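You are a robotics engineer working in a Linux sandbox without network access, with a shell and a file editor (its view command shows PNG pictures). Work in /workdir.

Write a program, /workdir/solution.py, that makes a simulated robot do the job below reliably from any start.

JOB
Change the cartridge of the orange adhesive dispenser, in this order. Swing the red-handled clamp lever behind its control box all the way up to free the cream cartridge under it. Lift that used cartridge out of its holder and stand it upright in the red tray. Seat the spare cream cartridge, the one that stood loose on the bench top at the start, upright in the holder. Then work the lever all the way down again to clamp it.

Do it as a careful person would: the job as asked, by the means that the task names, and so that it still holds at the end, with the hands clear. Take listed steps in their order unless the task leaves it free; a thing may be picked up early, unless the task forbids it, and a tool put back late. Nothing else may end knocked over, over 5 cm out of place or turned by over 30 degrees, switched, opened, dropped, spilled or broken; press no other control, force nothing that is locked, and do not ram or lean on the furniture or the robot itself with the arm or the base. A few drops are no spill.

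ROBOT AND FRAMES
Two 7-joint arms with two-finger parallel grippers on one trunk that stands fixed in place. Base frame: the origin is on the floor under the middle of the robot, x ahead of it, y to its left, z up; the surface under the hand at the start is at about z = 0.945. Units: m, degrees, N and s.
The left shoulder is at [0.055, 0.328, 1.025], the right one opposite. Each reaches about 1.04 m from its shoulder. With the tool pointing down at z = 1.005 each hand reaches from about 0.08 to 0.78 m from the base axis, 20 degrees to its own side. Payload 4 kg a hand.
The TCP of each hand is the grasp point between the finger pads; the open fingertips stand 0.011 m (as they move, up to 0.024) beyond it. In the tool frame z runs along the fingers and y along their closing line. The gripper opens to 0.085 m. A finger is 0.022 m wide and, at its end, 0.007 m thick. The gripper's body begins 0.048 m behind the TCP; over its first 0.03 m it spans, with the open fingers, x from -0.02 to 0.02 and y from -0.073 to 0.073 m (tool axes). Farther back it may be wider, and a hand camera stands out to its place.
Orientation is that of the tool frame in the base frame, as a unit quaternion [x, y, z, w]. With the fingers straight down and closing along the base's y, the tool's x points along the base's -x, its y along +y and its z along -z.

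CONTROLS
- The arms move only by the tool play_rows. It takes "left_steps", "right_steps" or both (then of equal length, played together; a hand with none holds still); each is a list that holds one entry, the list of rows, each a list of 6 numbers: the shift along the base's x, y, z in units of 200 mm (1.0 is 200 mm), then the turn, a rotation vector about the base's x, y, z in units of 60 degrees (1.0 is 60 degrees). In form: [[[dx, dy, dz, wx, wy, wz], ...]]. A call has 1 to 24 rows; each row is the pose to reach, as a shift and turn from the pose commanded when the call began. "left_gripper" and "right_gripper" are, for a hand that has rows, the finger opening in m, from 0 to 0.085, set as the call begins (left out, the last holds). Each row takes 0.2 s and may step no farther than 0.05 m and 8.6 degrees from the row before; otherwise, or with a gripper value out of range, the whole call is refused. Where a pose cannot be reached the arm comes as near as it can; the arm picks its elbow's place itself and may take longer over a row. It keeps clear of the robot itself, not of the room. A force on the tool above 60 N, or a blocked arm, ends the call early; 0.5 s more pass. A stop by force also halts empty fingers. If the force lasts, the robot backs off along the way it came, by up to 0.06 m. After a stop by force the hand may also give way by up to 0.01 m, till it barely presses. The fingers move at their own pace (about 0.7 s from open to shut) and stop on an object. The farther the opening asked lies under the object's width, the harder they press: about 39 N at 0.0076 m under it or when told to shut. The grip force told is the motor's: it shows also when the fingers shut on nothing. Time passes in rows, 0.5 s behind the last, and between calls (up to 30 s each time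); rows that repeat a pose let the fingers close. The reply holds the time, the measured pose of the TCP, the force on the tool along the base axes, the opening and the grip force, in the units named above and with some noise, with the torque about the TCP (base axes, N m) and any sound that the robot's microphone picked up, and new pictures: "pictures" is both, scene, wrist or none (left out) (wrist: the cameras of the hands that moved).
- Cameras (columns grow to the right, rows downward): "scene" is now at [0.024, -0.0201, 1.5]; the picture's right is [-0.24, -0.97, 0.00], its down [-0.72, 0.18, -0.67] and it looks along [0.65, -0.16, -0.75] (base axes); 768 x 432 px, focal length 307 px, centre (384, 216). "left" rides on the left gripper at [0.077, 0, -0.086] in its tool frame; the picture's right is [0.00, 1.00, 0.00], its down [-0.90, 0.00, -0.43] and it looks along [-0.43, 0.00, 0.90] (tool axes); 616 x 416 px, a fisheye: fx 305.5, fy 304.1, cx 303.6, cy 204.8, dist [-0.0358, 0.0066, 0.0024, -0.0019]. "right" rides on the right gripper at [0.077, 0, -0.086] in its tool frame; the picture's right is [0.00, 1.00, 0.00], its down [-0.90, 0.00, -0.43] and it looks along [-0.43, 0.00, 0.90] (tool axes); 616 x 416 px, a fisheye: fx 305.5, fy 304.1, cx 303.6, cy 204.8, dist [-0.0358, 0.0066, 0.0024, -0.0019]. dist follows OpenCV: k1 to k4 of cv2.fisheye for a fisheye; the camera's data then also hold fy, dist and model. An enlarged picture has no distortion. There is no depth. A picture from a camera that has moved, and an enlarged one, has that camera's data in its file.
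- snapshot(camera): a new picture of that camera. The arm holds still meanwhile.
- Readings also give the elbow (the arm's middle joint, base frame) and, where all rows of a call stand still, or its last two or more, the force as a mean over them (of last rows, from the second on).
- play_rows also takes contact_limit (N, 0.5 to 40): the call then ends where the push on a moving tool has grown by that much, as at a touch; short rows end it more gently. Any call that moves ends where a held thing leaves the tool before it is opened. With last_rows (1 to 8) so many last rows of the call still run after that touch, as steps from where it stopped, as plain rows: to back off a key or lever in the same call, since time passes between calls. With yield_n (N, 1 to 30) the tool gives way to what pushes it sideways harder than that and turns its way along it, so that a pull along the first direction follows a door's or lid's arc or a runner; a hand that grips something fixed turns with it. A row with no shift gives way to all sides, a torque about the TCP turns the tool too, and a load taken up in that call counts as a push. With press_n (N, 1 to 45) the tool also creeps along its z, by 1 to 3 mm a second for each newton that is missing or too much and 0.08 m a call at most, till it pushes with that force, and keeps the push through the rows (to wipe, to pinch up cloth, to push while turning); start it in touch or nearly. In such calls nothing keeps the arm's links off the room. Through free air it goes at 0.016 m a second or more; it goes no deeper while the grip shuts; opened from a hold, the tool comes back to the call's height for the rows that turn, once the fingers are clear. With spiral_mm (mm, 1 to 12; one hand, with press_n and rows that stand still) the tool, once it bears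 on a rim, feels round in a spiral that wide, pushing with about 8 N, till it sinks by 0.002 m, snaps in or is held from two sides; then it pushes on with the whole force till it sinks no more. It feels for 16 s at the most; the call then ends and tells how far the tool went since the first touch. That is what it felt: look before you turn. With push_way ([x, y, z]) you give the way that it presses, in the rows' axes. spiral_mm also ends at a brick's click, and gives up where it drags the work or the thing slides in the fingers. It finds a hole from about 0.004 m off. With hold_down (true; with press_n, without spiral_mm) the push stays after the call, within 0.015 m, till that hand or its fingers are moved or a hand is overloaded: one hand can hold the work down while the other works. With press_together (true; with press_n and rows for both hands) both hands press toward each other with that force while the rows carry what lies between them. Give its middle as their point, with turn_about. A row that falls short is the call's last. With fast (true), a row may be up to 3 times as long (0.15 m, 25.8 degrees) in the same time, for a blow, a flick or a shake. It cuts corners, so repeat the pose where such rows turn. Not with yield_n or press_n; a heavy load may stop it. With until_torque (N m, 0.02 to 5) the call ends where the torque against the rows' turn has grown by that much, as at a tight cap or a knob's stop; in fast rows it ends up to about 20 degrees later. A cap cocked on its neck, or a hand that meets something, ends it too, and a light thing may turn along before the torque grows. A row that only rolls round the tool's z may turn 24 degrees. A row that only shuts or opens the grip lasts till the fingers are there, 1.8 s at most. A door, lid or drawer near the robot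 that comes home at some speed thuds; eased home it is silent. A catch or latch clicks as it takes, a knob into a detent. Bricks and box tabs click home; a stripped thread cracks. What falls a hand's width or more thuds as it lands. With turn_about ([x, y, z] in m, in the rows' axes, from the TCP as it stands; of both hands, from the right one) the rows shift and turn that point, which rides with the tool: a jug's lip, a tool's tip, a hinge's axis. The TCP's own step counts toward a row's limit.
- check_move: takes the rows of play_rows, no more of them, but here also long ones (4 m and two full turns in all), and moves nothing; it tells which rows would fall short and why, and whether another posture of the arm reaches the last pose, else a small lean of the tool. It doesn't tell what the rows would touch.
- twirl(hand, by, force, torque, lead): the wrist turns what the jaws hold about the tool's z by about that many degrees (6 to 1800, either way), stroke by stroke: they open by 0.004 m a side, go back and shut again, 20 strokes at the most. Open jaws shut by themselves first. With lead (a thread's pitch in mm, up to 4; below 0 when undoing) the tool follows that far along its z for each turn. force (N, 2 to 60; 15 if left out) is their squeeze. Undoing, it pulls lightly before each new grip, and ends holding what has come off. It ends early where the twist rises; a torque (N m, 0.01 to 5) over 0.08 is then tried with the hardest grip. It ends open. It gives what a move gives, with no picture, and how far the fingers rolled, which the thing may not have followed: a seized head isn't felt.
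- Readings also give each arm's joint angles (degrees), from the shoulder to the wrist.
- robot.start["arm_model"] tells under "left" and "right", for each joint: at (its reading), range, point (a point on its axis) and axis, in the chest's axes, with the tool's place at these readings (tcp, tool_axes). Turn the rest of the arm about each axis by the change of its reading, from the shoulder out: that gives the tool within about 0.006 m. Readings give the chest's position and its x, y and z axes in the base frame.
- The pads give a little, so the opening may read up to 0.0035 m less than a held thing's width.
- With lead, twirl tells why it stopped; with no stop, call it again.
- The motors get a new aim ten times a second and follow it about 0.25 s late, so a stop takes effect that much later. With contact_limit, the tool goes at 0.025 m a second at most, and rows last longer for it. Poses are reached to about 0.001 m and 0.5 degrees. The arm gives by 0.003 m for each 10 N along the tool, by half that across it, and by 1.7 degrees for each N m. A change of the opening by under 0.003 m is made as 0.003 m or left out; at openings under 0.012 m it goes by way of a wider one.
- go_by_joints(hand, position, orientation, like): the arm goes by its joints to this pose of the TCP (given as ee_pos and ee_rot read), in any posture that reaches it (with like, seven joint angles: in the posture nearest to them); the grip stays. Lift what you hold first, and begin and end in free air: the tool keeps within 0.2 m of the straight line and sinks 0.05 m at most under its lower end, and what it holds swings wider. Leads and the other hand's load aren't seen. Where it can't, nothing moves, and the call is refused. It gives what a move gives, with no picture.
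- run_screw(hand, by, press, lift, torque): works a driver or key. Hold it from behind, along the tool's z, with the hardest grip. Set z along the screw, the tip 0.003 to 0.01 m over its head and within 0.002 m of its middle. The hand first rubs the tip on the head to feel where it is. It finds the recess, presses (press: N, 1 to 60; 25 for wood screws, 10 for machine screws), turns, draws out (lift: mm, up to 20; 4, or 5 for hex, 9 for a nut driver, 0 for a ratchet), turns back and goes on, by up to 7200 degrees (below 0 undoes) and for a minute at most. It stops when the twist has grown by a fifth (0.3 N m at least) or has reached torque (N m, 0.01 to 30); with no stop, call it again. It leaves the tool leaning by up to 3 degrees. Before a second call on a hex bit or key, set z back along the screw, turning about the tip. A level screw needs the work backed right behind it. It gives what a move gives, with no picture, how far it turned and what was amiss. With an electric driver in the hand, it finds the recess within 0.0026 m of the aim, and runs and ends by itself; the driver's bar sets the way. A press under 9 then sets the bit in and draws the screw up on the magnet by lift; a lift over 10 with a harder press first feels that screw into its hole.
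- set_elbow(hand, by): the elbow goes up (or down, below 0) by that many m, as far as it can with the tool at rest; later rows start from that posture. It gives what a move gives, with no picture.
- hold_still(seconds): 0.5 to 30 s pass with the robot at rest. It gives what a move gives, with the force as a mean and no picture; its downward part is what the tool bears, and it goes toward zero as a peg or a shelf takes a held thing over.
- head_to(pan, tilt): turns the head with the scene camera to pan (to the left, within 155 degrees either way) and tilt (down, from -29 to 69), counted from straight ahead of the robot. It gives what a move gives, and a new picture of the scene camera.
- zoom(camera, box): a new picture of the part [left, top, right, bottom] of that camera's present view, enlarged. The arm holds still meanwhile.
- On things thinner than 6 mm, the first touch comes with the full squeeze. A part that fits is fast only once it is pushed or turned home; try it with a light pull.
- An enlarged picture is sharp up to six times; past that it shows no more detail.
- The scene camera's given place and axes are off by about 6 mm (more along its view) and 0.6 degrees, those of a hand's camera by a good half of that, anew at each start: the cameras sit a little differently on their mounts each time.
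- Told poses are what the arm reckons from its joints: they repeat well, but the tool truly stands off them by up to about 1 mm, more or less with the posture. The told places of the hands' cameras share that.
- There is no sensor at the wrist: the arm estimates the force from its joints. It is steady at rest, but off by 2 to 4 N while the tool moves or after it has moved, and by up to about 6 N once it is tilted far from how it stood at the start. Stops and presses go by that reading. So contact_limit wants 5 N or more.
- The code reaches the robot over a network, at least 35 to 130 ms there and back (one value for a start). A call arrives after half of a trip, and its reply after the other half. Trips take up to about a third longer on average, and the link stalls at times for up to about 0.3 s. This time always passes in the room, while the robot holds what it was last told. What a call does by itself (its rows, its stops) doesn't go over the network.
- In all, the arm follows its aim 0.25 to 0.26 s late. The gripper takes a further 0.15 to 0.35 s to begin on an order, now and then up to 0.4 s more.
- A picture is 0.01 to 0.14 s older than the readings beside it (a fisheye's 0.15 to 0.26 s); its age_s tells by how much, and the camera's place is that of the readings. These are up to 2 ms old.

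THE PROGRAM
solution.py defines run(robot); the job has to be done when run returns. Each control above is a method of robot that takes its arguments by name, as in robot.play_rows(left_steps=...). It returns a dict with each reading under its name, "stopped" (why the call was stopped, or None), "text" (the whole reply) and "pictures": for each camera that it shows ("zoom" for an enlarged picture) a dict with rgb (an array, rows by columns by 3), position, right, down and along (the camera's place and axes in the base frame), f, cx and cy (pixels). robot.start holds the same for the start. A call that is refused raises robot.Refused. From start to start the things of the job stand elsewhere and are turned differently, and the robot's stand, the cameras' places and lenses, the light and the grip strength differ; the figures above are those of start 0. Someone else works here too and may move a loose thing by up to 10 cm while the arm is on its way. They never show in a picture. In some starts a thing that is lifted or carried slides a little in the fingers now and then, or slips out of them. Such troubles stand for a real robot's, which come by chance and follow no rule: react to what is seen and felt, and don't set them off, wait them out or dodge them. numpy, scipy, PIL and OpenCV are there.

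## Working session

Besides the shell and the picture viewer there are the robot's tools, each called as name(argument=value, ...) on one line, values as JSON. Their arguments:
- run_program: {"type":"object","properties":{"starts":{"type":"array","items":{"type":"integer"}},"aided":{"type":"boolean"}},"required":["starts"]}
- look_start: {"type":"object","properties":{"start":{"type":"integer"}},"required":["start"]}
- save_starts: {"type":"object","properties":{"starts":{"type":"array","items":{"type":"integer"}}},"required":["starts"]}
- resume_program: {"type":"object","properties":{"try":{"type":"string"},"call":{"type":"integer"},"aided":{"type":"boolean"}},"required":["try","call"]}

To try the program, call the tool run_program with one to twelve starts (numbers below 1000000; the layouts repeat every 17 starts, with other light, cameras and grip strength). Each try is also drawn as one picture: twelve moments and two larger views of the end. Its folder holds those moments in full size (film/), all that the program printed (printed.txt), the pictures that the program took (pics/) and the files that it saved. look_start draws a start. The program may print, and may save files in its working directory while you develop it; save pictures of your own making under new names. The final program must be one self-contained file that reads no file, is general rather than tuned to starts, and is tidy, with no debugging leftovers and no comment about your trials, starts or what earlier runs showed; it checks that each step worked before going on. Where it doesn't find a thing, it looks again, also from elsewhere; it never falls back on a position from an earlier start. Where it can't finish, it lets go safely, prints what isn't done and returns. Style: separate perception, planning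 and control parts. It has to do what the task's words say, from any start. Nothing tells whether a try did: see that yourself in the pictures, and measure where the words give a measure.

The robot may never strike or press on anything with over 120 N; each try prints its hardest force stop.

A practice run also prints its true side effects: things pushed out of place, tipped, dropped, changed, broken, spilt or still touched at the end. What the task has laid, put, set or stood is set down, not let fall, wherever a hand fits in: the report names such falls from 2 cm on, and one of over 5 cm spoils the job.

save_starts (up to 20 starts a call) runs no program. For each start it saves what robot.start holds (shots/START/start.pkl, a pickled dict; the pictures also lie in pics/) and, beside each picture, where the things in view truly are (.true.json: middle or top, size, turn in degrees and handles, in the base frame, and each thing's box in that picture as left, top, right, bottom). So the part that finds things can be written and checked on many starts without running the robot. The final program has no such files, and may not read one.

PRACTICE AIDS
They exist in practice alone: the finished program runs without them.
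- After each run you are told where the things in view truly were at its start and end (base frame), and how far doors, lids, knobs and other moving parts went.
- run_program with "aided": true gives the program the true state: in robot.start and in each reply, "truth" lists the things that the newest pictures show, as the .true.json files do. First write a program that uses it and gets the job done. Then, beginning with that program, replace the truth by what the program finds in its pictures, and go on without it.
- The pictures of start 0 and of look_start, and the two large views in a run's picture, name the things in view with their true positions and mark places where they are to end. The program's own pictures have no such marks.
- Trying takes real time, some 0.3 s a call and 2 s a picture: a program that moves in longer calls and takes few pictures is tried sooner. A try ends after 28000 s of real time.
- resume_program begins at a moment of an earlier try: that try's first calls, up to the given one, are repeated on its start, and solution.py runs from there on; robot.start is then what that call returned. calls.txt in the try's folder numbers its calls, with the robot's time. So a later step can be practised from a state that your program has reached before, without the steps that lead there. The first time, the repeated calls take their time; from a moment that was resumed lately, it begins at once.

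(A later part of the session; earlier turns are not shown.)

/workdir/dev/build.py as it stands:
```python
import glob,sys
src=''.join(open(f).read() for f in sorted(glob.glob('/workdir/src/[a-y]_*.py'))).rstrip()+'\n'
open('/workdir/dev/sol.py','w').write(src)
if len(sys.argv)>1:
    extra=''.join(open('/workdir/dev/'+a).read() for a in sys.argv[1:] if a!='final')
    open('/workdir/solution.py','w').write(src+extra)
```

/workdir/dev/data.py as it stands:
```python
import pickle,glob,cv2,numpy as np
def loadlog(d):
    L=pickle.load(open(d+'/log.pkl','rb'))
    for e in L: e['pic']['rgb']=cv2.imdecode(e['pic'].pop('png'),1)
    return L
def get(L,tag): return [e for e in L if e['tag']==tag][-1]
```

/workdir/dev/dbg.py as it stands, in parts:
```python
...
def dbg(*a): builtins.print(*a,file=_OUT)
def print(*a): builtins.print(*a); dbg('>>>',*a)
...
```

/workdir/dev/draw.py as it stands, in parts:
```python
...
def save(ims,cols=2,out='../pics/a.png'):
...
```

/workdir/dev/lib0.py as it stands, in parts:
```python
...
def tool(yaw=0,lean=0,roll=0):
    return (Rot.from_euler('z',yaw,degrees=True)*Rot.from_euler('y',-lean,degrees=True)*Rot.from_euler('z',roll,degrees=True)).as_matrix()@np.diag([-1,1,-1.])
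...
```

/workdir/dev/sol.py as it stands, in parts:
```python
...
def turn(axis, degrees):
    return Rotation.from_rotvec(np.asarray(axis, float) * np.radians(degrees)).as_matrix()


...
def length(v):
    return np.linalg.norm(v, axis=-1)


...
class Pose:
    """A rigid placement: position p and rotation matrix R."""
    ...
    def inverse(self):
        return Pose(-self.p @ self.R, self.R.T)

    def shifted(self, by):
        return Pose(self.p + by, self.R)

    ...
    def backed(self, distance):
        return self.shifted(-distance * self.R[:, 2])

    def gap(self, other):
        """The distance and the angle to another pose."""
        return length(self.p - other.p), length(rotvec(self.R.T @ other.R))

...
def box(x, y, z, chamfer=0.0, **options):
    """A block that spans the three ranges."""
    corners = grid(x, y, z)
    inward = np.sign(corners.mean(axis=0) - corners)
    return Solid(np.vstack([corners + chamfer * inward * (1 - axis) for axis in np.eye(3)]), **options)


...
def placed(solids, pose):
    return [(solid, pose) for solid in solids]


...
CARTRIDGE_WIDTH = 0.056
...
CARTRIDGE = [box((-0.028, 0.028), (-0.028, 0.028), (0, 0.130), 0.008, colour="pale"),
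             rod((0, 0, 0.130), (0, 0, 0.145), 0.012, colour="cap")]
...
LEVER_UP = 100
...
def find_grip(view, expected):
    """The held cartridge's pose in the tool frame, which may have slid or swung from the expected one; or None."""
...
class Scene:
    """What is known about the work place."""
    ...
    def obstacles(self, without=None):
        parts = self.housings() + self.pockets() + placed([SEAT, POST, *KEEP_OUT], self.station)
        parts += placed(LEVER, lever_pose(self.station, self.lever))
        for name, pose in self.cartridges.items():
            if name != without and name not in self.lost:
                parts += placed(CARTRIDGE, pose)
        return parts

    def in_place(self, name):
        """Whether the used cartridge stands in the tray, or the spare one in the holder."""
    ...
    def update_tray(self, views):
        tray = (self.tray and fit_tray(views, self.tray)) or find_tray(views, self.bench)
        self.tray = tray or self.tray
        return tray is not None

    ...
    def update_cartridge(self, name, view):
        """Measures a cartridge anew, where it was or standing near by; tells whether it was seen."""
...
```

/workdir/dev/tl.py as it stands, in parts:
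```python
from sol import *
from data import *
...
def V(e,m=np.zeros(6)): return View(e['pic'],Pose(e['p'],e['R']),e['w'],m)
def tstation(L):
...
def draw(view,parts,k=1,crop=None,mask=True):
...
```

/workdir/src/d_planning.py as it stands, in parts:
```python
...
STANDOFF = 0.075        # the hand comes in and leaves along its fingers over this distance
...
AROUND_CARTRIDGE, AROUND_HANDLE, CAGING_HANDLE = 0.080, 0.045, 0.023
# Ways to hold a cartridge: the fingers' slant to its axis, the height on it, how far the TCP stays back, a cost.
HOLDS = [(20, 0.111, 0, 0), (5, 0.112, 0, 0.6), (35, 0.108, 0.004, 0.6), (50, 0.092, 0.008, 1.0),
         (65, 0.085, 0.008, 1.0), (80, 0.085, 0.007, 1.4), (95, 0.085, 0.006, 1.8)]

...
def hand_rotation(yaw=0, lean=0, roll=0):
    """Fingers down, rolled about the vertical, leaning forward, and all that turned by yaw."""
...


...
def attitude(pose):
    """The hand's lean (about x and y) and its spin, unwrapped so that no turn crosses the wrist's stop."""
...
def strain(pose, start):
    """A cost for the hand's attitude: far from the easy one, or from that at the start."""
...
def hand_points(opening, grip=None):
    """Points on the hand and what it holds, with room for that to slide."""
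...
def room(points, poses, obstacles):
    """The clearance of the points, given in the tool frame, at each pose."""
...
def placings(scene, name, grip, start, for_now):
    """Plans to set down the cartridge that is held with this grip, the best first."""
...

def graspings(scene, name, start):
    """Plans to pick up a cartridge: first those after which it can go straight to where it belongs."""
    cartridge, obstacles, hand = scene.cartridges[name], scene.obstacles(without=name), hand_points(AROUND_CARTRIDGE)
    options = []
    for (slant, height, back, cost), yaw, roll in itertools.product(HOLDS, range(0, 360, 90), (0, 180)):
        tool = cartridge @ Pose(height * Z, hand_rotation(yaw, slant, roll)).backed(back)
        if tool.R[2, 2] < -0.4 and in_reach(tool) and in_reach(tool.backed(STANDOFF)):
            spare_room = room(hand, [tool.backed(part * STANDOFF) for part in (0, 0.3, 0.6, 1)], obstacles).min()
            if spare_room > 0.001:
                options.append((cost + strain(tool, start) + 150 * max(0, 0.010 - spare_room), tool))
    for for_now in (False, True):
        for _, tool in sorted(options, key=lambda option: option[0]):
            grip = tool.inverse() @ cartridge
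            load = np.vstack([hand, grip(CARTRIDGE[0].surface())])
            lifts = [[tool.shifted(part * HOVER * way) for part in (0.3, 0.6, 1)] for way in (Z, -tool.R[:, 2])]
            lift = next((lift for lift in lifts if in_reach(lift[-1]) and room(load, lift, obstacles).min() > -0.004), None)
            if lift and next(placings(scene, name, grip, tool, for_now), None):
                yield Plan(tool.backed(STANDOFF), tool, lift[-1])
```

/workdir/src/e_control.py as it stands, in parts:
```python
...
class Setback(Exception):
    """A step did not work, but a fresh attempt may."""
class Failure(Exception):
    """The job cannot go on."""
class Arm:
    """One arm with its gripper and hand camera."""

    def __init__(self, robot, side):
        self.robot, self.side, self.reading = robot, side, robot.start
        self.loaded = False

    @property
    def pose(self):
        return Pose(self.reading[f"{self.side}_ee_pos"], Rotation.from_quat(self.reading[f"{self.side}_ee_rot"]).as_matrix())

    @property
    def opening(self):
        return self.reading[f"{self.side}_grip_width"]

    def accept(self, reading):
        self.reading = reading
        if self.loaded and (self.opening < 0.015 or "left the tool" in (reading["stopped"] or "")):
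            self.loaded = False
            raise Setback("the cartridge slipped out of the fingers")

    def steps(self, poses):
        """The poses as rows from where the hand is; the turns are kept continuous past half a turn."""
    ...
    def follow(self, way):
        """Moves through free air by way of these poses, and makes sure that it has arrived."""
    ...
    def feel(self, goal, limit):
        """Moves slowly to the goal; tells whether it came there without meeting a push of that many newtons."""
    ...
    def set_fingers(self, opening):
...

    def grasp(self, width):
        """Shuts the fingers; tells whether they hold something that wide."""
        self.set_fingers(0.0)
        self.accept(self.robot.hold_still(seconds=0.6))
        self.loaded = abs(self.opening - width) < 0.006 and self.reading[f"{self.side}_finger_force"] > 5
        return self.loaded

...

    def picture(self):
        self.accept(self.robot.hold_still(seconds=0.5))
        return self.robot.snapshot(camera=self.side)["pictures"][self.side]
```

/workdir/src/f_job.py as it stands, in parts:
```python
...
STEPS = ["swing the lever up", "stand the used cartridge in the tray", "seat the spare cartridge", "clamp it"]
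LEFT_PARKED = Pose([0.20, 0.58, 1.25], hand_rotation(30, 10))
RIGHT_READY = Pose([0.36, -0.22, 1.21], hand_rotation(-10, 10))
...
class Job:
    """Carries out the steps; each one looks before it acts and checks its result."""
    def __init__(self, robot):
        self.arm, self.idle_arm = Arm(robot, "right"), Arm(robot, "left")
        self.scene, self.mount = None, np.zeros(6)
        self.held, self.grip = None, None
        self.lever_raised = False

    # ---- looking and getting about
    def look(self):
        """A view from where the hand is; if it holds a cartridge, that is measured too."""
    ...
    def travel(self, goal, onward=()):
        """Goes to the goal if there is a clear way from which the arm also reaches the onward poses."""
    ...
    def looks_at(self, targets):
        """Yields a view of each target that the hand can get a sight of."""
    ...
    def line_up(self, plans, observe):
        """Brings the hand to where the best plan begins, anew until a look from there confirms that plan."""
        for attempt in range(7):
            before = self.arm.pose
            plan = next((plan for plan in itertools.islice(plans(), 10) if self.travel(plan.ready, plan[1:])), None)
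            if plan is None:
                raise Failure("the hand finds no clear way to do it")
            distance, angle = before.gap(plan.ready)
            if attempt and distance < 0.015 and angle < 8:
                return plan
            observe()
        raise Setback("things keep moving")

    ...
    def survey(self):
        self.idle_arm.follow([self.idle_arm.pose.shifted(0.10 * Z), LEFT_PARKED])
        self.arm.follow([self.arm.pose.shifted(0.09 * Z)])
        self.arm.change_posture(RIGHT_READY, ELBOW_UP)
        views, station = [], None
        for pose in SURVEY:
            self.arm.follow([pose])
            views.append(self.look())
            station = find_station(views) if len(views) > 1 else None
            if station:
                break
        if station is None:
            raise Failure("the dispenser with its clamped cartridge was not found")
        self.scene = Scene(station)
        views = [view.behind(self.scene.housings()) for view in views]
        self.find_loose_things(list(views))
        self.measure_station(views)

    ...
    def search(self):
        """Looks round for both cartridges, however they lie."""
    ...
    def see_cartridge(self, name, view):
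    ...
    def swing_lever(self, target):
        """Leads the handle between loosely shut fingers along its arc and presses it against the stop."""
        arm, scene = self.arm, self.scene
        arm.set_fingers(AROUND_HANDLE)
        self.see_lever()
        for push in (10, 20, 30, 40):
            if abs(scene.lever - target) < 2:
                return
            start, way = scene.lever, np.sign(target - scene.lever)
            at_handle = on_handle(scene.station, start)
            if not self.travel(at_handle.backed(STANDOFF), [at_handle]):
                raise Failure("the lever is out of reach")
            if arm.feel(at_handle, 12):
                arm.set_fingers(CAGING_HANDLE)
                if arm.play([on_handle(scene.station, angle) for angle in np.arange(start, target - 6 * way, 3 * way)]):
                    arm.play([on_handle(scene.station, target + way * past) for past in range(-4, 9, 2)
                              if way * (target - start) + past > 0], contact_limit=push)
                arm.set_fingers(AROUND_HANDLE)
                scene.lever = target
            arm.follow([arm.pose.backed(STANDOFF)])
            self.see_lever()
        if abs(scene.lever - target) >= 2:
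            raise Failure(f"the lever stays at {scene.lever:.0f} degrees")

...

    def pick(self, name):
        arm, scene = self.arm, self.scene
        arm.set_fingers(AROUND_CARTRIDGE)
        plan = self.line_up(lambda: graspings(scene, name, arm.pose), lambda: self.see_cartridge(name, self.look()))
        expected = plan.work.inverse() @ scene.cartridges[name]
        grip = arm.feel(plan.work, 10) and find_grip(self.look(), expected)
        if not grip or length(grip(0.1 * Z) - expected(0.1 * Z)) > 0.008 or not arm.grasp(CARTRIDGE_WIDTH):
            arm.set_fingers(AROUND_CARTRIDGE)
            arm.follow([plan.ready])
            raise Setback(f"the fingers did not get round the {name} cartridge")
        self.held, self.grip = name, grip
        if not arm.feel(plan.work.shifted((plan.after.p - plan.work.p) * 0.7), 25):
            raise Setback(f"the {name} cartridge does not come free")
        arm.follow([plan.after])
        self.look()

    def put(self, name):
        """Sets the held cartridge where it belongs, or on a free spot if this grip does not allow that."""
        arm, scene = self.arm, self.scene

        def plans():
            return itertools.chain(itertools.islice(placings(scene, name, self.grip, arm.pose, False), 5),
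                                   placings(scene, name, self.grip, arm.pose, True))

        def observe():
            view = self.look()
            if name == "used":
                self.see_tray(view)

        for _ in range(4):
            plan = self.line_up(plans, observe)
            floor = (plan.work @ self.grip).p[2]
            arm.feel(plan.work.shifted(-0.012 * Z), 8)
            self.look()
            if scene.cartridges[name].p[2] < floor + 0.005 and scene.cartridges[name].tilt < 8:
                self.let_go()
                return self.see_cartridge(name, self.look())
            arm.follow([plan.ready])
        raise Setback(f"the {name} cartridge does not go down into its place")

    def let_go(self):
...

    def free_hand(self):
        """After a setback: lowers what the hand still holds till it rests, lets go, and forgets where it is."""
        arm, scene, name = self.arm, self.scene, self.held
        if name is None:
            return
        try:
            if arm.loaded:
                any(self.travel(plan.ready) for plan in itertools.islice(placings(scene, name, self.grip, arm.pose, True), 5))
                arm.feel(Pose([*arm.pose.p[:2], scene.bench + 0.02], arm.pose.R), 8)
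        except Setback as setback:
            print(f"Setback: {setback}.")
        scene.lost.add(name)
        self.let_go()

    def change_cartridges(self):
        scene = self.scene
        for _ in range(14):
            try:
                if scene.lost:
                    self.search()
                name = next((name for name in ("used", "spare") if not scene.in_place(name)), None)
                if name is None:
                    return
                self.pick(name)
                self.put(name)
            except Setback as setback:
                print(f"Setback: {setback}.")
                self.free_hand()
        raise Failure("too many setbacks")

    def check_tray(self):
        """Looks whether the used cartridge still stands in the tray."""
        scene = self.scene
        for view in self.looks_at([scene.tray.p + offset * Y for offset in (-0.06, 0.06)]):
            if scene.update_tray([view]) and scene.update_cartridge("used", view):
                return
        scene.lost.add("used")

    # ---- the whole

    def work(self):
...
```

```bash
cd /workdir/dev; cat >> tl.py <<'E'

def LL(run): return loadlog('/workdir/runs/'+run)
def mkscene(e):
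    s=e['scene']; sc=Scene(Pose(*s['station'])); sc.lever=s['lever']; sc.tray=s['tray'] and Pose(*s['tray'])
    sc.cartridges={k:Pose(*v) for k,v in s['cartridges'].items()}; sc.lost=set(s['lost']); return sc
E
python - <<'E'
from tl import *
L=LL('009_start17')
e=L[15]; v=V(e,e['mount'])
p,R=e['scene']['cartridges']['spare']
save([draw(v,placed(CARTRIDGE,Pose(p,R)),2,(100,100,520,416),False)])
E
grep -h "grasp\|'right_gripper': 0.0}" ../runs/00[789]*/out.txt | sed 's/.* w\(0\.[0-9]*\/[0-9.]*\).*/\1/' | tr '\n' ' '
```

```text
0.0559/22.2 0.0559/23.0 0.0559/42.8 0.0559/42.5 0.056/31.6 0.056/31.4 0.0562/35.0 0.0562/34.9 0.0559/20.6 0.0559/20.7 0.056/43.7 0.056/43.2 0.0562/25.9 0.0562/25.8 0.056/25.3 0.0657/21.6 0.0664/20.6 0.0657/21.7 0.0657/21.0 0.066/20.9 0.066/21.4 0.0657/22.3 0.0653/21.5 0.0657/21.7 0.0653/22.1 0.0647/22.3 0.066/21.4 0.0653/21.6 0.056/42.3 0.056/43.2 0.0562/25.7 0.0562/25.3 0.056/21.1 0.056/20.7 0.0559/20.9 0.0559/21.7 0.056/42.4 0.056/42.5 0.0559/20.5 0.0559/20.3 0.056/30.5 0.056/31.1 0.0561/43.2 0.0561/43.4 0.0559/43.3 0.0559/43.2 
```

View /workdir/pics/a.png

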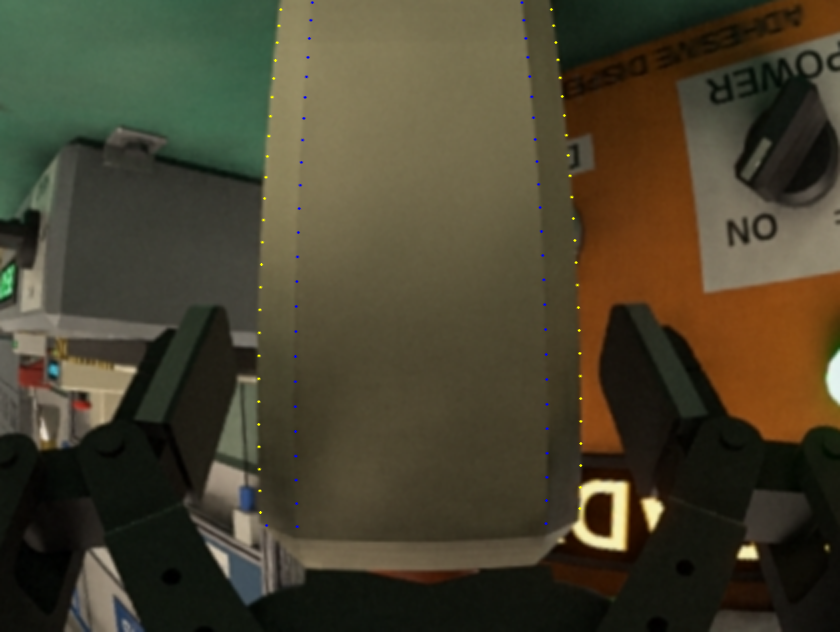

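```bash
cd /workdir/dev; for r in ../runs/00[789]*; do echo -n "$(basename $r): "; grep "| held" $r/out.txt | sed 's/.*held \[\([^]]*\)\].*/\1/' | awk '{printf "(%.0f,%.0f) ", $1*1000, $3*1000}'; echo; done; for r in 005_start6 005_start8; do grep -n -B3 -A1 "left the tool" ../runs/$r/*.txt | cut -c1-260 | head -12; done
```

```text
007_start2: (37,104) (36,104) (37,104) (38,105) (39,105) (39,105) 
008_start1: (38,104) (39,105) (39,104) (39,104) (38,105) (37,105) 
008_start10: (39,104) (38,104) (38,104) (38,104) (38,104) (37,104) 
008_start14: (38,104) (38,105) (37,104) (38,105) (38,105) (38,105) (41,104) 
008_start6: (38,105) (38,106) (38,105) (38,104) (38,104) (38,104) 
008_start8: (37,105) (38,105) (38,104) (40,115) (40,116) (45,114) 
008_start9: (38,103) (38,104) (38,104) (39,105) (40,105) (39,106) 
009_start17: (38,105) (38,105) (38,105) 
009_start20: (39,105) (38,105) (39,104) (38,106) (37,109) (38,109) 
009_start21: (37,104) (38,105) (38,104) (38,104) (38,104) (42,103) 
009_start22: (39,105) (39,105) (39,105) (38,104) (38,116) (39,115) 
009_start24: (39,106) (39,121) (39,120) (38,104) (37,104) (38,104) (42,103) 
009_start28: (38,105) (38,105) (38,104) (39,104) (38,104) (38,104) 
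009_start29: (37,105) (37,105) (37,105) (39,104) (39,104) (38,105) 
009_start30: (37,105) (38,105) (38,105) (38,104) (38,104) (38,104) 
009_start32: (38,105) (38,105) (38,105) (38,105) (38,105) (38,104) (43,104) 
009_start33: (37,105) (37,105) (37,105) (39,104) (38,104) (43,103) 
../runs/005_start6/out.txt-34-spare_grip w 0.0592 (array([-0.0002, -0.0007, -0.0001]), 0, 44.0)
../runs/005_start6/out.txt-35-spare_lift w 0.0592 (array([ 0.0007, -0.0001, -0.0006]), 1, 44.0)
../runs/005_start6/out.txt-36-spare_high w 0.0592 (array([-0.0004, -0.0008, -0.0005]), 0, 45.0)
../runs/005_start6/out.txt:37:!!over[ 0.59  -0.07   1.164] t 125.2 p [ 0.38   -0.0899  1.164 ] F [-1.9, -0.3, 0.2] M [0.1, -0.1, -0.02] w 0.0281 1.6 q [42.8, 8.6, -10.7, 78.9, 21.1, 90.6, 96.3] stop stopped in row 3 (right hand): the held thing left the tool; 
../runs/005_start6/out.txt-38-
../runs/005_start6/out.txt-39-spare_mid w 0.0281 (array([-0.132 , -0.1001, -0.2445]), 90, -126.0)
../runs/005_start6/out.txt:40:lost t 125.2 p [ 0.38   -0.0899  1.164 ] F [-1.9, -0.3, 0.2] M [0.1, -0.1, -0.02] w 0.0281 1.6 q [42.8, 8.6, -10.7, 78.9, 21.1, 90.6, 96.3] stop stopped in row 3 (right hand): the held thing left the tool; the commanded pose is no
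../runs/005_start6/out.txt-41-[{'name': 'adhesive cartridge', 'centre': [0.331, 0.213, 0.936], 'size': [0.056, 0.056, 0.145], 'yaw': -76.0, 'tilt': 0, 'foot_top_z': [0.864, 1.009]}, {'name': 'adhesive cartridge', 'centre': [0.248, -0.19, 0.888], 'size': [0.056
../runs/005_start8/out.txt-16--0.0
../runs/005_start8/out.txt-17-at t 67.6 p [ 0.6602 -0.0711  0.9838] F [-0.4, 0.3, 0.4] M [-0.2, 0.04, 0.04] w 0.0851 0.2 q [26.5, 37.4, -2.0, 68.3, 12.4, 57.1, 146.6] stop None None
../runs/005_start8/out.txt-18-used_grip w 0.0588 (array([ 0.0002, -0.0004, -0.0013]), 0, -90.0)
../runs/005_start8/out.txt:19:!!lift[ 0.66  -0.07   1.044] t 74.2 p [ 0.6596 -0.0704  1.0437] F [1.9, 1.3, -0.9] M [-0.24, 0.18, 0.02] w 0.0241 44.0 q [26.7, 35.6, -1.5, 60.3, 10.8, 66.5, 149.1] stop stopped in row 5 (right hand): the held thing left the tool;
../runs/005_start8/out.txt-20-
../runs/005_start8/out.txt-21-used_lift w 0.0241 (array([-0.0026, -0.0006, -0.0592]), 0, -91.0)
../runs/005_start8/out.txt:22:lost t 74.2 p [ 0.6596 -0.0704  1.0437] F [1.9, 1.3, -0.9] M [-0.24, 0.18, 0.02] w 0.0241 44.0 q [26.7, 35.6, -1.5, 60.3, 10.8, 66.5, 149.1] stop stopped in row 5 (right hand): the held thing left the tool; the commanded pose is n
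../runs/005_start8/out.txt-23-[{'name': 'adhesive cartridge', 'centre': [0.661, -0.069, 0.952], 'size': [0.056, 0.056, 0.145], 'yaw': -88.0, 'tilt': 0, 'foot_top_z': [0.88, 1.025]}, {'name': 'adhesive cartridge', 'centre': [0.22, -0.107, 0.932], 'size': [0.056
```

```bash
cd /workdir/dev; python - <<'E'
import pickle,numpy as np,glob
s=pickle.load(open('/workdir/shots/0/start.pkl','rb'))
for side in ('left','right'):
    m=s['arm_model'][side]
    print(side,{k:v for k,v in m.items() if k!='joints'} if isinstance(m,dict) else '')
    for j in m['joints']: print('  ',j)
E
head -8 ../runs/009_start29/calls.txt | cut -c1-250; ls
```

```text
left {'at': [-106.37, -14.53, -83.36, 89.9, -14.49, 91.8, -157.22], 'range': [[-175.0, 175.0], [-126.0, 126.0], [-175.0, 175.0], [2.0, 145.0], [-175.0, 175.0], [-117.0, 117.0], [-175.0, 175.0]], 'point': [[0.06, 0.33, -0.1284], [0.0548, 0.3285, 0.0], [0.0636, 0.2761, 0.2037], [0.0809, 0.2197, 0.4057], [0.2754, 0.2947, 0.4105], [0.3731, 0.3355, 0.4138], [0.3732, 0.3352, 0.2463]], 'axis': [[0.0, 0.0, -1.0], [-0.9595, -0.2818, 0.0], [0.0707, -0.2407, 0.968], [-0.3819, 0.89, 0.2492], [0.9216, 0.3868, 0.0307], [-0.387, 0.9221, -0.0009], [-0.0003, -0.0011, -1.0]], 'slides': [False, False, False, False, False, False, False], 'tcp': [0.3731, 0.335, 0.1043], 'tool_axes': [[-1.0, 0.0002, 0.0003], [0.0002, 1.0, -0.0011], [-0.0003, -0.0011, -1.0]]}
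1 3.2 s play_rows
2 4.3 s play_rows
3 20.1 s go_by_joints
4 21.2 s play_rows
5 22.3 s hold_still
6 22.4 s snapshot
7 24.9 s play_rows
8 26.0 s hold_still
build.py
cal.pkl
camlib.py
col.py
core.py
data.py
dbg.py
dimfit.py
dims.pkl
dims.py
draw.py
fit0.py
kin.py
lib0.py
mont.py
show.sh
sol.py
t1.py
t2.py
t3.py
t4.py
t5.py
th.py
tl.py
ts.py
tt.py
tv.py
v1.pyTraceback (most recent call last):
  File "<stdin>", line 6, in <module>
KeyError: 'joints'
```

```bash
cd /workdir/dev; cat kin.py | head -50; python - <<'E'
import pickle,numpy as np,glob
for d in sorted(glob.glob('/workdir/shots/*/start.pkl'),key=lambda p:int(p.split('/')[-2])):
    s=pickle.load(open(d,'rb'))
    print(d.split('/')[-2],np.round(s['left_joint angles']).astype(int),np.round(s['left_ee_pos'],2),np.round(s['left_elbow'],2),np.round(s['right_joint angles']).astype(int),np.round(s['right_elbow'],2))
E
```

```text
import numpy as np, pickle
from scipy.spatial.transform import Rotation as Rot
from scipy.optimize import least_squares
class Arm:
    def __init__(s,start,hand):
        m=start['arm_model'][hand]
        s.at=np.array(m['at']); s.rng=np.array(m['range']); s.pt=np.array(m['point']); s.ax=np.array(m['axis']); s.ax/=np.linalg.norm(s.ax,axis=1)[:,None]
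        s.tcp=np.array(m['tcp']); s.R0=Rot.from_matrix(np.array(m['tool_axes']).T).as_matrix(); s.c=np.array(start['chest position'])
    def fk(s,q):
        R=np.eye(3); t=np.zeros(3); pts=[]
        for i in range(7):
            pts.append(R@s.pt[i]+t+s.c)
            Ri=Rot.from_rotvec(s.ax[i]*np.radians(q[i]-s.at[i])).as_matrix()
            t=R@(s.pt[i]-Ri@s.pt[i])+t; R=R@Ri
        return R@s.tcp+t+s.c,R@s.R0,np.array(pts)
    def ik(s,p,R,q0,w=None):
        q0=np.array(q0,float)
        def f(q):
            pp,RR,_=s.fk(q)
            return np.r_[(pp-p)*1000,Rot.from_matrix(RR@R.T).as_rotvec()*300,(q-q0)*0.002,q[2]*0.05]
        r=least_squares(f,np.clip(q0,s.rng[:,0]+1,s.rng[:,1]-1),bounds=(s.rng[:,0],s.rng[:,1]))
        return r.x,np.abs(r.fun[:6]).max()
def tool(yaw=0,lean=0,roll=0):
    return (Rot.from_euler('z',yaw,degrees=True)*Rot.from_euler('y',-lean,degrees=True)*Rot.from_euler('z',roll,degrees=True)).as_matrix()@np.diag([-1,1,-1.])
if __name__=='__main__':
    np.set_printoptions(precision=3,suppress=True,linewidth=150)
    st=pickle.load(open('../shots/0/start.pkl','rb'))
    A=Arm(st,'right')
    q0=[20,20,0,90,0,70,150]
    for n,p,R in [('start',[.373,-.335,1.13],tool()),('survey',[.42,-.08,1.28],tool()),('survey',[.42,-.08,1.28],tool(-20)),('hold',[.66,-.17,.99],tool(0,20)),('hold',[.71,-.02,.99],tool(0,20)),('hold',[.71,-.02,1.15],tool(0,20)),
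        ('lev',[.6,-.21,1.055],tool(0,50,-90)),('lev',[.65,-.066,1.055],tool(0,50,-90)),('lev',[.81,-.066,1.19],tool(0,15,-90)),('lev',[.81,-.066,1.26],tool(0,15,-90)),('lev',[.81,-.066,1.19],tool(0,35,-90)),
        ('spare',[.215,-.108,.97],tool(0,20)),('spare',[.215,-.108,.97],tool(-60,20)),('spare',[.215,-.108,.97],tool(30,20)),('spare',[.238,-.213,.97],tool(0,20)),('spare',[.238,-.213,1.15],tool(0,20)),('spare',[.238,-.213,.97],tool(-60,20)),('spare',[.43,-.115,.97],tool(0,20)),
        ('tray',[.33,.32,.975],tool(30,20)),('tray',[.25,.29,.975],tool(30,20)),('tray',[.25,.1,1.15],tool(0,20))]:
        q,e=A.ik(np.array(p),R,q0); print(n,p,q.round(0),round(e,2),A.fk(q)[2][3],A.fk(q)[2][5])
0 [-106  -14  -83   90  -14   92 -157] [0.37 0.34 1.13] [0.08 0.22 1.43] [-108  -19  -79   90  -19   94 -152] [ 0.09 -0.19  1.42]
1 [106 -30  69  93  28  98 144] [0.37 0.33 1.13] [0.13 0.52 1.39] [-108  -18  -80   90  -18   93 -153] [ 0.09 -0.2   1.42]
2 [ -64   34 -110   90   33  101  138] [0.37 0.34 1.13] [0.15 0.55 1.38] [-109  -21  -77   90  -21   95 -149] [ 0.1  -0.18  1.42]
3 [-108  -20  -78   90  -19   94 -150] [0.37 0.34 1.13] [0.1  0.19 1.42] [ 81  -7  74  93   7  89 173] [ 0.06 -0.38  1.44]
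4 [-110  -22  -76   90  -21   95 -148] [0.37 0.34 1.13] [0.1  0.17 1.41] [-108  -19  -79   90  -18   94 -152] [ 0.1  -0.19  1.42]
5 [-108  -20  -78   90  -19   94 -151] [0.37 0.34 1.13] [0.1  0.19 1.42] [ 81  -7  74  93   7  89 173] [ 0.06 -0.38  1.44]
6 [-110  -22  -76   90  -21   95 -148] [0.37 0.34 1.13] [0.11 0.17 1.41] [-108  -19  -79   90  -18   94 -152] [ 0.09 -0.19  1.42]
7 [108 -32  67  93  30 100 141] [0.37 0.34 1.13] [0.14 0.54 1.38] [-108  -19  -79   90  -18   94 -152] [ 0.09 -0.19  1.42]
8 [-107  -15  -83   90  -15   92 -156] [0.37 0.34 1.13] [0.08 0.22 1.43] [-108  -18  -80   90  -18   93 -153] [ 0.09 -0.2   1.42]
9 [ -70   26 -102   90   25   95  149] [0.37 0.34 1.13] [0.11 0.5  1.41] [105 -28  70  93  26  97 146] [ 0.12 -0.51  1.4 ]
10 [106 -30  69  93  28  98 144] [0.37 0.34 1.13] [0.13 0.52 1.39] [-108  -18  -80   90  -18   93 -153] [ 0.09 -0.2   1.42]
11 [-108  -19  -79   90  -19   94 -151] [0.37 0.34 1.13] [0.09 0.19 1.42] [-108  -18  -80   90  -18   93 -153] [ 0.09 -0.2   1.42]
12 [-106  -15  -83   90  -14   92 -157] [0.37 0.33 1.13] [0.08 0.22 1.43] [-108  -19  -79   90  -19   94 -152] [ 0.09 -0.19  1.42]
13 [104 -27  70  93  25  96 148] [0.37 0.34 1.13] [0.11 0.51 1.4 ] [ 81  -7  74  93   7  89 173] [ 0.06 -0.38  1.44]
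14 [113 -38  63  93  34 104 134] [0.37 0.34 1.13] [0.17 0.56 1.36] [105 -28  70  93  26  97 146] [ 0.12 -0.51  1.4 ]
15 [-110  -22  -77   90  -21   95 -148] [0.37 0.34 1.13] [0.1  0.18 1.41] [-108  -18  -80   90  -18   93 -153] [ 0.09 -0.2   1.42]
16 [ -67   31 -107   90   30   99  142] [0.37 0.34 1.13] [0.13 0.53 1.39] [-108  -19  -79   90  -19   94 -152] [ 0.09 -0.19  1.42]
```

```bash
cd /workdir/src; python - <<'E'
import re
p='d_planning.py'; s=open(p).read()
s=s.replace('''HOLDS = [(20, 0.111, 0, 0), (5, 0.112, 0, 0.6), (35, 0.108, 0.004, 0.6), (50, 0.092, 0.008, 1.0),
         (65, 0.085, 0.008, 1.0), (80, 0.085, 0.007, 1.4), (95, 0.085, 0.006, 1.8)]''',
'''# All keep the cartridge's corners clear of the links behind the finger pads.
HOLDS = [(20, 0.111, 0, 0), (5, 0.112, 0, 0.4), (35, 0.111, 0.006, 0.5), (50, 0.110, 0.009, 1.0),
         (65, 0.108, 0.009, 1.0), (80, 0.090, 0.007, 1.2), (95, 0.085, 0.005, 1.6)]''')
s=s.replace('''def graspings(scene, name, start):
    """Plans to pick up a cartridge: first those after which it can go straight to where it belongs."""''',
'''def graspings(scene, name, start, misses):
    """Plans to pick up a cartridge: first those after which it can go straight to where it belongs.

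    Hand poses like those among the misses come last.
    """''')
s=s.replace('''            if spare_room > 0.001:
                options.append((cost + strain(tool, start) + 150 * max(0, 0.010 - spare_room), tool))''',
'''            missed = sum(np.all(np.less(tool.gap(miss), (0.02, 8))) for miss in misses)
            if spare_room > 0.001:
                options.append((cost + strain(tool, start) + 150 * max(0, 0.008 - spare_room) + 2 * missed, tool))''')
s=s.replace('''    def accept(self, reading):
        self.reading = reading
        if self.loaded and (self.opening < 0.015 or "left the tool" in (reading["stopped"] or "")):
            self.loaded = False
            raise Setback("the cartridge slipped out of the fingers")
''','')
open(p,'w').write(s)

p='e_control.py'; s=open(p).read()
s=s.replace('''    def accept(self, reading):
        self.reading = reading
        if self.loaded and (self.opening < 0.015 or "left the tool" in (reading["stopped"] or "")):
''','''    @property
    def squeezes(self):
        return self.opening > 0.015 and self.reading[f"{self.side}_finger_force"] > 5

    def accept(self, reading):
        self.reading = reading
        if self.loaded and (self.opening < CARTRIDGE_WIDTH - 0.012 or "left the tool" in (reading["stopped"] or "")):
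''')
s=s.replace('''    def grasp(self, width):
        """Shuts the fingers; tells whether they hold something that wide."""''','''    def grasp(self):
        """Shuts the fingers; tells whether they hold something as wide as a cartridge."""''')
s=s.replace('''abs(self.opening - width) < 0.006 and self.reading[f"{self.side}_finger_force"] > 5''','''self.squeezes and abs(self.opening - CARTRIDGE_WIDTH) < 0.003''')
s=s.replace('''    def picture(self):''','''    def lift_elbow(self):
        self.accept(self.robot.set_elbow(hand=self.side, by=0.2))

    def picture(self):''')
open(p,'w').write(s)

p='f_job.py'; s=open(p).read()
s=s.replace('''        self.held, self.grip = None, None
        self.lever_raised = False
''','''        self.held, self.grip, self.misses = None, None, []
        self.lever_raised, self.set_down, self.tray_checked = False, set(), False
''')
s=s.replace('''LEFT_PARKED])
''','''LEFT_PARKED])
        self.idle_arm.lift_elbow()
''')
s=s.replace('''                raise Failure("the hand finds no clear way to do it")''','''                raise Setback("the hand finds no clear way")''')
a=s.index('    def pick(self, name):'); b=s.index('    def put(self, name):')
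s=s[:a]+'''    def pick(self, name):
        arm, scene = self.arm, self.scene
        arm.set_fingers(AROUND_CARTRIDGE)
        plan = self.line_up(lambda: graspings(scene, name, arm.pose, self.misses),
                            lambda: self.see_cartridge(name, self.look()))
        expected = plan.work.inverse() @ scene.cartridges[name]
        grip = arm.feel(plan.work, 10) and find_grip(self.look(), expected)
        if not grip or length(grip(0.1 * Z) - expected(0.1 * Z)) > 0.008 or not arm.grasp():
            self.misses.append(plan.work)
            arm.set_fingers(AROUND_CARTRIDGE)
            arm.follow([plan.ready])
            raise Setback(f"the fingers did not get round the {name} cartridge")
        self.held, self.grip = name, grip
        self.set_down.discard(name)
        if not arm.feel(plan.work.shifted((plan.after.p - plan.work.p) * 0.7), 25):
            self.misses.append(plan.work)
            self.let_go()
            raise Setback(f"the {name} cartridge does not come free")
        arm.follow([plan.after])
        self.look()

'''+s[b:]
s=s.replace('''                self.let_go()
                return self.see_cartridge(name, self.look())''','''                self.set_down.add(name)
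                self.let_go()
                return self.see_cartridge(name, self.look())''')
a=s.index('    def free_hand(self):')
s=s[:a]+'''    def free_hand(self):
        """After a setback: lowers what the hand still holds till it rests, lets go, and forgets where it is."""
        arm, scene, name = self.arm, self.scene, self.held
        if name is None:
            return
        try:
            if arm.loaded:
                spots = placings(scene, name, self.grip, arm.pose, for_now=True)
                any(self.travel(plan.ready) for plan in itertools.islice(spots, 5))
            if arm.squeezes:
                arm.feel(Pose([*arm.pose.p[:2], scene.bench + 0.03], arm.pose.R), 8)
        except Setback as setback:
            print(f"Setback: {setback}.")
        scene.lost.add(name)
        self.let_go()

    def check_tray(self):
        """Looks whether the used cartridge still stands in the tray."""
        scene = self.scene
        views = self.looks_at([scene.tray.p + offset * Y for offset in (-0.06, 0.06)])
        if not any(scene.update_tray([view]) and scene.update_cartridge("used", view) for view in views):
            scene.lost.add("used")
        self.tray_checked = True

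    # ---- the whole

    def placed_well(self, name):
        return name in self.set_down and self.scene.in_place(name)

    def advance(self):
        """Does the first thing that is still to do; false if there is none."""
        scene = self.scene
        astray = next((name for name in ("used", "spare") if not self.placed_well(name)), None)
        if scene.lost:
            self.search()
        elif not self.placed_well("spare") and abs(scene.lever - LEVER_UP) >= LEVER_TOLERANCE:
            self.swing_lever(LEVER_UP)
            self.lever_raised = True
        elif astray:
            self.pick(astray)
            self.put(astray)
        elif abs(scene.lever) >= LEVER_TOLERANCE:
            self.swing_lever(0)
        elif not self.tray_checked:
            self.check_tray()
        else:
            return False
        return True

    def work(self):
        self.survey()
        for _ in range(MOST_STEPS):
            try:
                if not self.advance():
                    return
            except Setback as setback:
                print(f"Setback: {setback}.")
                self.free_hand()
        raise Failure("there were too many setbacks")

    def withdraw(self):
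        """Leaves the hand empty and clear of the work."""
        if self.scene:
            self.free_hand()
            if not self.travel(RIGHT_READY):
                self.arm.follow([self.arm.pose.backed(STANDOFF)])

    def undone(self):
        scene = self.scene
        if scene is None:
            return STEPS
        done = [self.lever_raised, self.placed_well("used"), self.placed_well("spare"),
                self.placed_well("spare") and abs(scene.lever) < LEVER_TOLERANCE]
        return [step for step, finished in zip(STEPS, done) if not finished]


def run(robot):
    job = Job(robot)
    for part in (job.work, job.withdraw):
        try:
            part()
        except (Failure, Setback, robot.Refused) as problem:
            print(f"Stopped: {problem}.")
    print(f"Not done: {'; '.join(job.undone())}." if job.undone() else "The cartridge is changed and clamped.")
'''
s=s.replace('''            if abs(scene.lever - target) < 2:''','''            if abs(scene.lever - target) < LEVER_TOLERANCE:''')
s=s.replace('''        if abs(scene.lever - target) >= 2:''','''        if abs(scene.lever - target) >= LEVER_TOLERANCE:''')
s=s.replace('''LEFT_PARKED = Pose''','''MOST_STEPS, LEVER_TOLERANCE = 24, 2
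LEFT_PARKED = Pose''')
open(p,'w').write(s)
E
cd ../dev; cat > drop.py <<'E'

# ---- dev: emulated slips and moved things
_JOB=[]; _drops={}; _moves={}
_init=Job.__init__
def _init2(self,robot):
    _init(self,robot); _JOB.append(self)
    rng=np.random.default_rng(int(robot.start['pictures']['scene']['rgb'].astype(int).sum())+SALT)
    for n in DROP: _drops[n]=rng.uniform(*DROP_RANGE)
    for n in MOVE: _moves[n]=(turn(Z,rng.uniform(0,360))@X*rng.uniform(0.04,0.10),rng.uniform(-40,40))
    dbg('DROPS',_drops,_moves)
Job.__init__=_init2
_ms=Job.measure_station
def _ms2(self,views):
    _ms(self,views); sc=self.scene
    dbg('left elbow',self.arm.reading['left_elbow'])
    for n,(d,a) in _moves.items():
        if n=='tray': sc.tray=sc.tray.shifted(d)@Pose(R=turn(Z,a))
        else: sc.cartridges[n]=sc.cartridges[n].shifted(d)@Pose(R=turn(Z,a))
Job.measure_station=_ms2
_play=Arm.play
def _play2(self,poses,**o):
    job=_JOB[0]
    if self.loaded and job.held in _drops:
        prev=self.pose.p
        for i,p in enumerate(poses):
            _drops[job.held]-=length(p.p-prev); prev=p.p
            if _drops[job.held]<0:
                del _drops[job.held]
                if i>0: _play(self,poses[:i],**o)
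                dbg('DROP',job.held,self.pose.p.round(3))
                self.reading=self.robot.play_rows(**self.steps(poses[i:i+3]),right_gripper=0.066)
                self.accept(self.robot.play_rows(**self.steps([self.pose]*2),right_gripper=0.0))
                return _play(self,poses[i+3:] or poses[-1:],**o)
    return _play(self,poses,**o)
Arm.play=_play2
E
cat > cfg.py <<'E'

SALT=0; DROP=['used','spare']; DROP_RANGE=(0.03,0.75); MOVE=[]
E
python build.py dbg.py cfg.py drop.py; python - <<'E'
from tl import *
L=LL('009_start17'); e=L[14]; sc=mkscene(e)
for p in itertools.islice(graspings(sc,'spare',Pose(e['p'],e['R']),[]),5):
    g=p.work.inverse()@sc.cartridges['spare']
    print(attitude(p.work),g.p,room(hand_points(0.08),[p.work],sc.obstacles('spare')))
# depth check of holds
pts=box((-0.028,0.028),(-0.028,0.028),(0,0.130),spacing=0.0005).edge_points
for sl,h,b,c in HOLDS:
    q=Pose(h*Z,hand_rotation(0,sl)).backed(b).inverse()(pts); print(sl,-q[abs(q[:,0])<0.02][:,2].min())
E
```

```text
[-35.6609 -35.0471 -45.4973] [0.0843 0.     0.0797] [0.0106]
[-46.3592 -45.5613 -45.4973] [0.0979 0.     0.0546] [0.0181]
[  24.533   -24.9626 -135.4973] [-0.0637 -0.      0.0969] [0.0038]
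[ -35.6609  -35.0471 -225.4973] [-0.0843 -0.      0.0797] [0.0106]
[ -46.3592  -45.5613 -225.4973] [-0.0979  0.      0.0546] [0.0181]
20 0.02743072380805099
5 0.01978356409903917
35 0.025624029059320125
50 0.025304996601062182
65 0.025674219795321584
80 0.02487240948159835
95 0.024832666822704273
```

```bash
cd /workdir/dev; sed -i 's/HOLDS = \[(20, 0.111, 0, 0)/HOLDS = [(20, 0.112, 0, 0)/' ../src/d_planning.py; python build.py dbg.py cfg.py drop.py; cat > sum.sh <<'E'
#!/bin/bash
# sum.sh run : compact story
grep -E "^(DROP|>>>|pick|put|search|swing|left el|Trace|[A-Za-z]*Error)|identify|loose_cart|check:" /workdir/runs/$1/out.txt | sed -n '/^left el/,$p' | sed 's/, /,/g; s/  */ /g; s/array//g; s/right hand would fall short: //' | cut -c1-${2:-170} | uniq
E
chmod +x sum.sh
```

```text
(no output)
```

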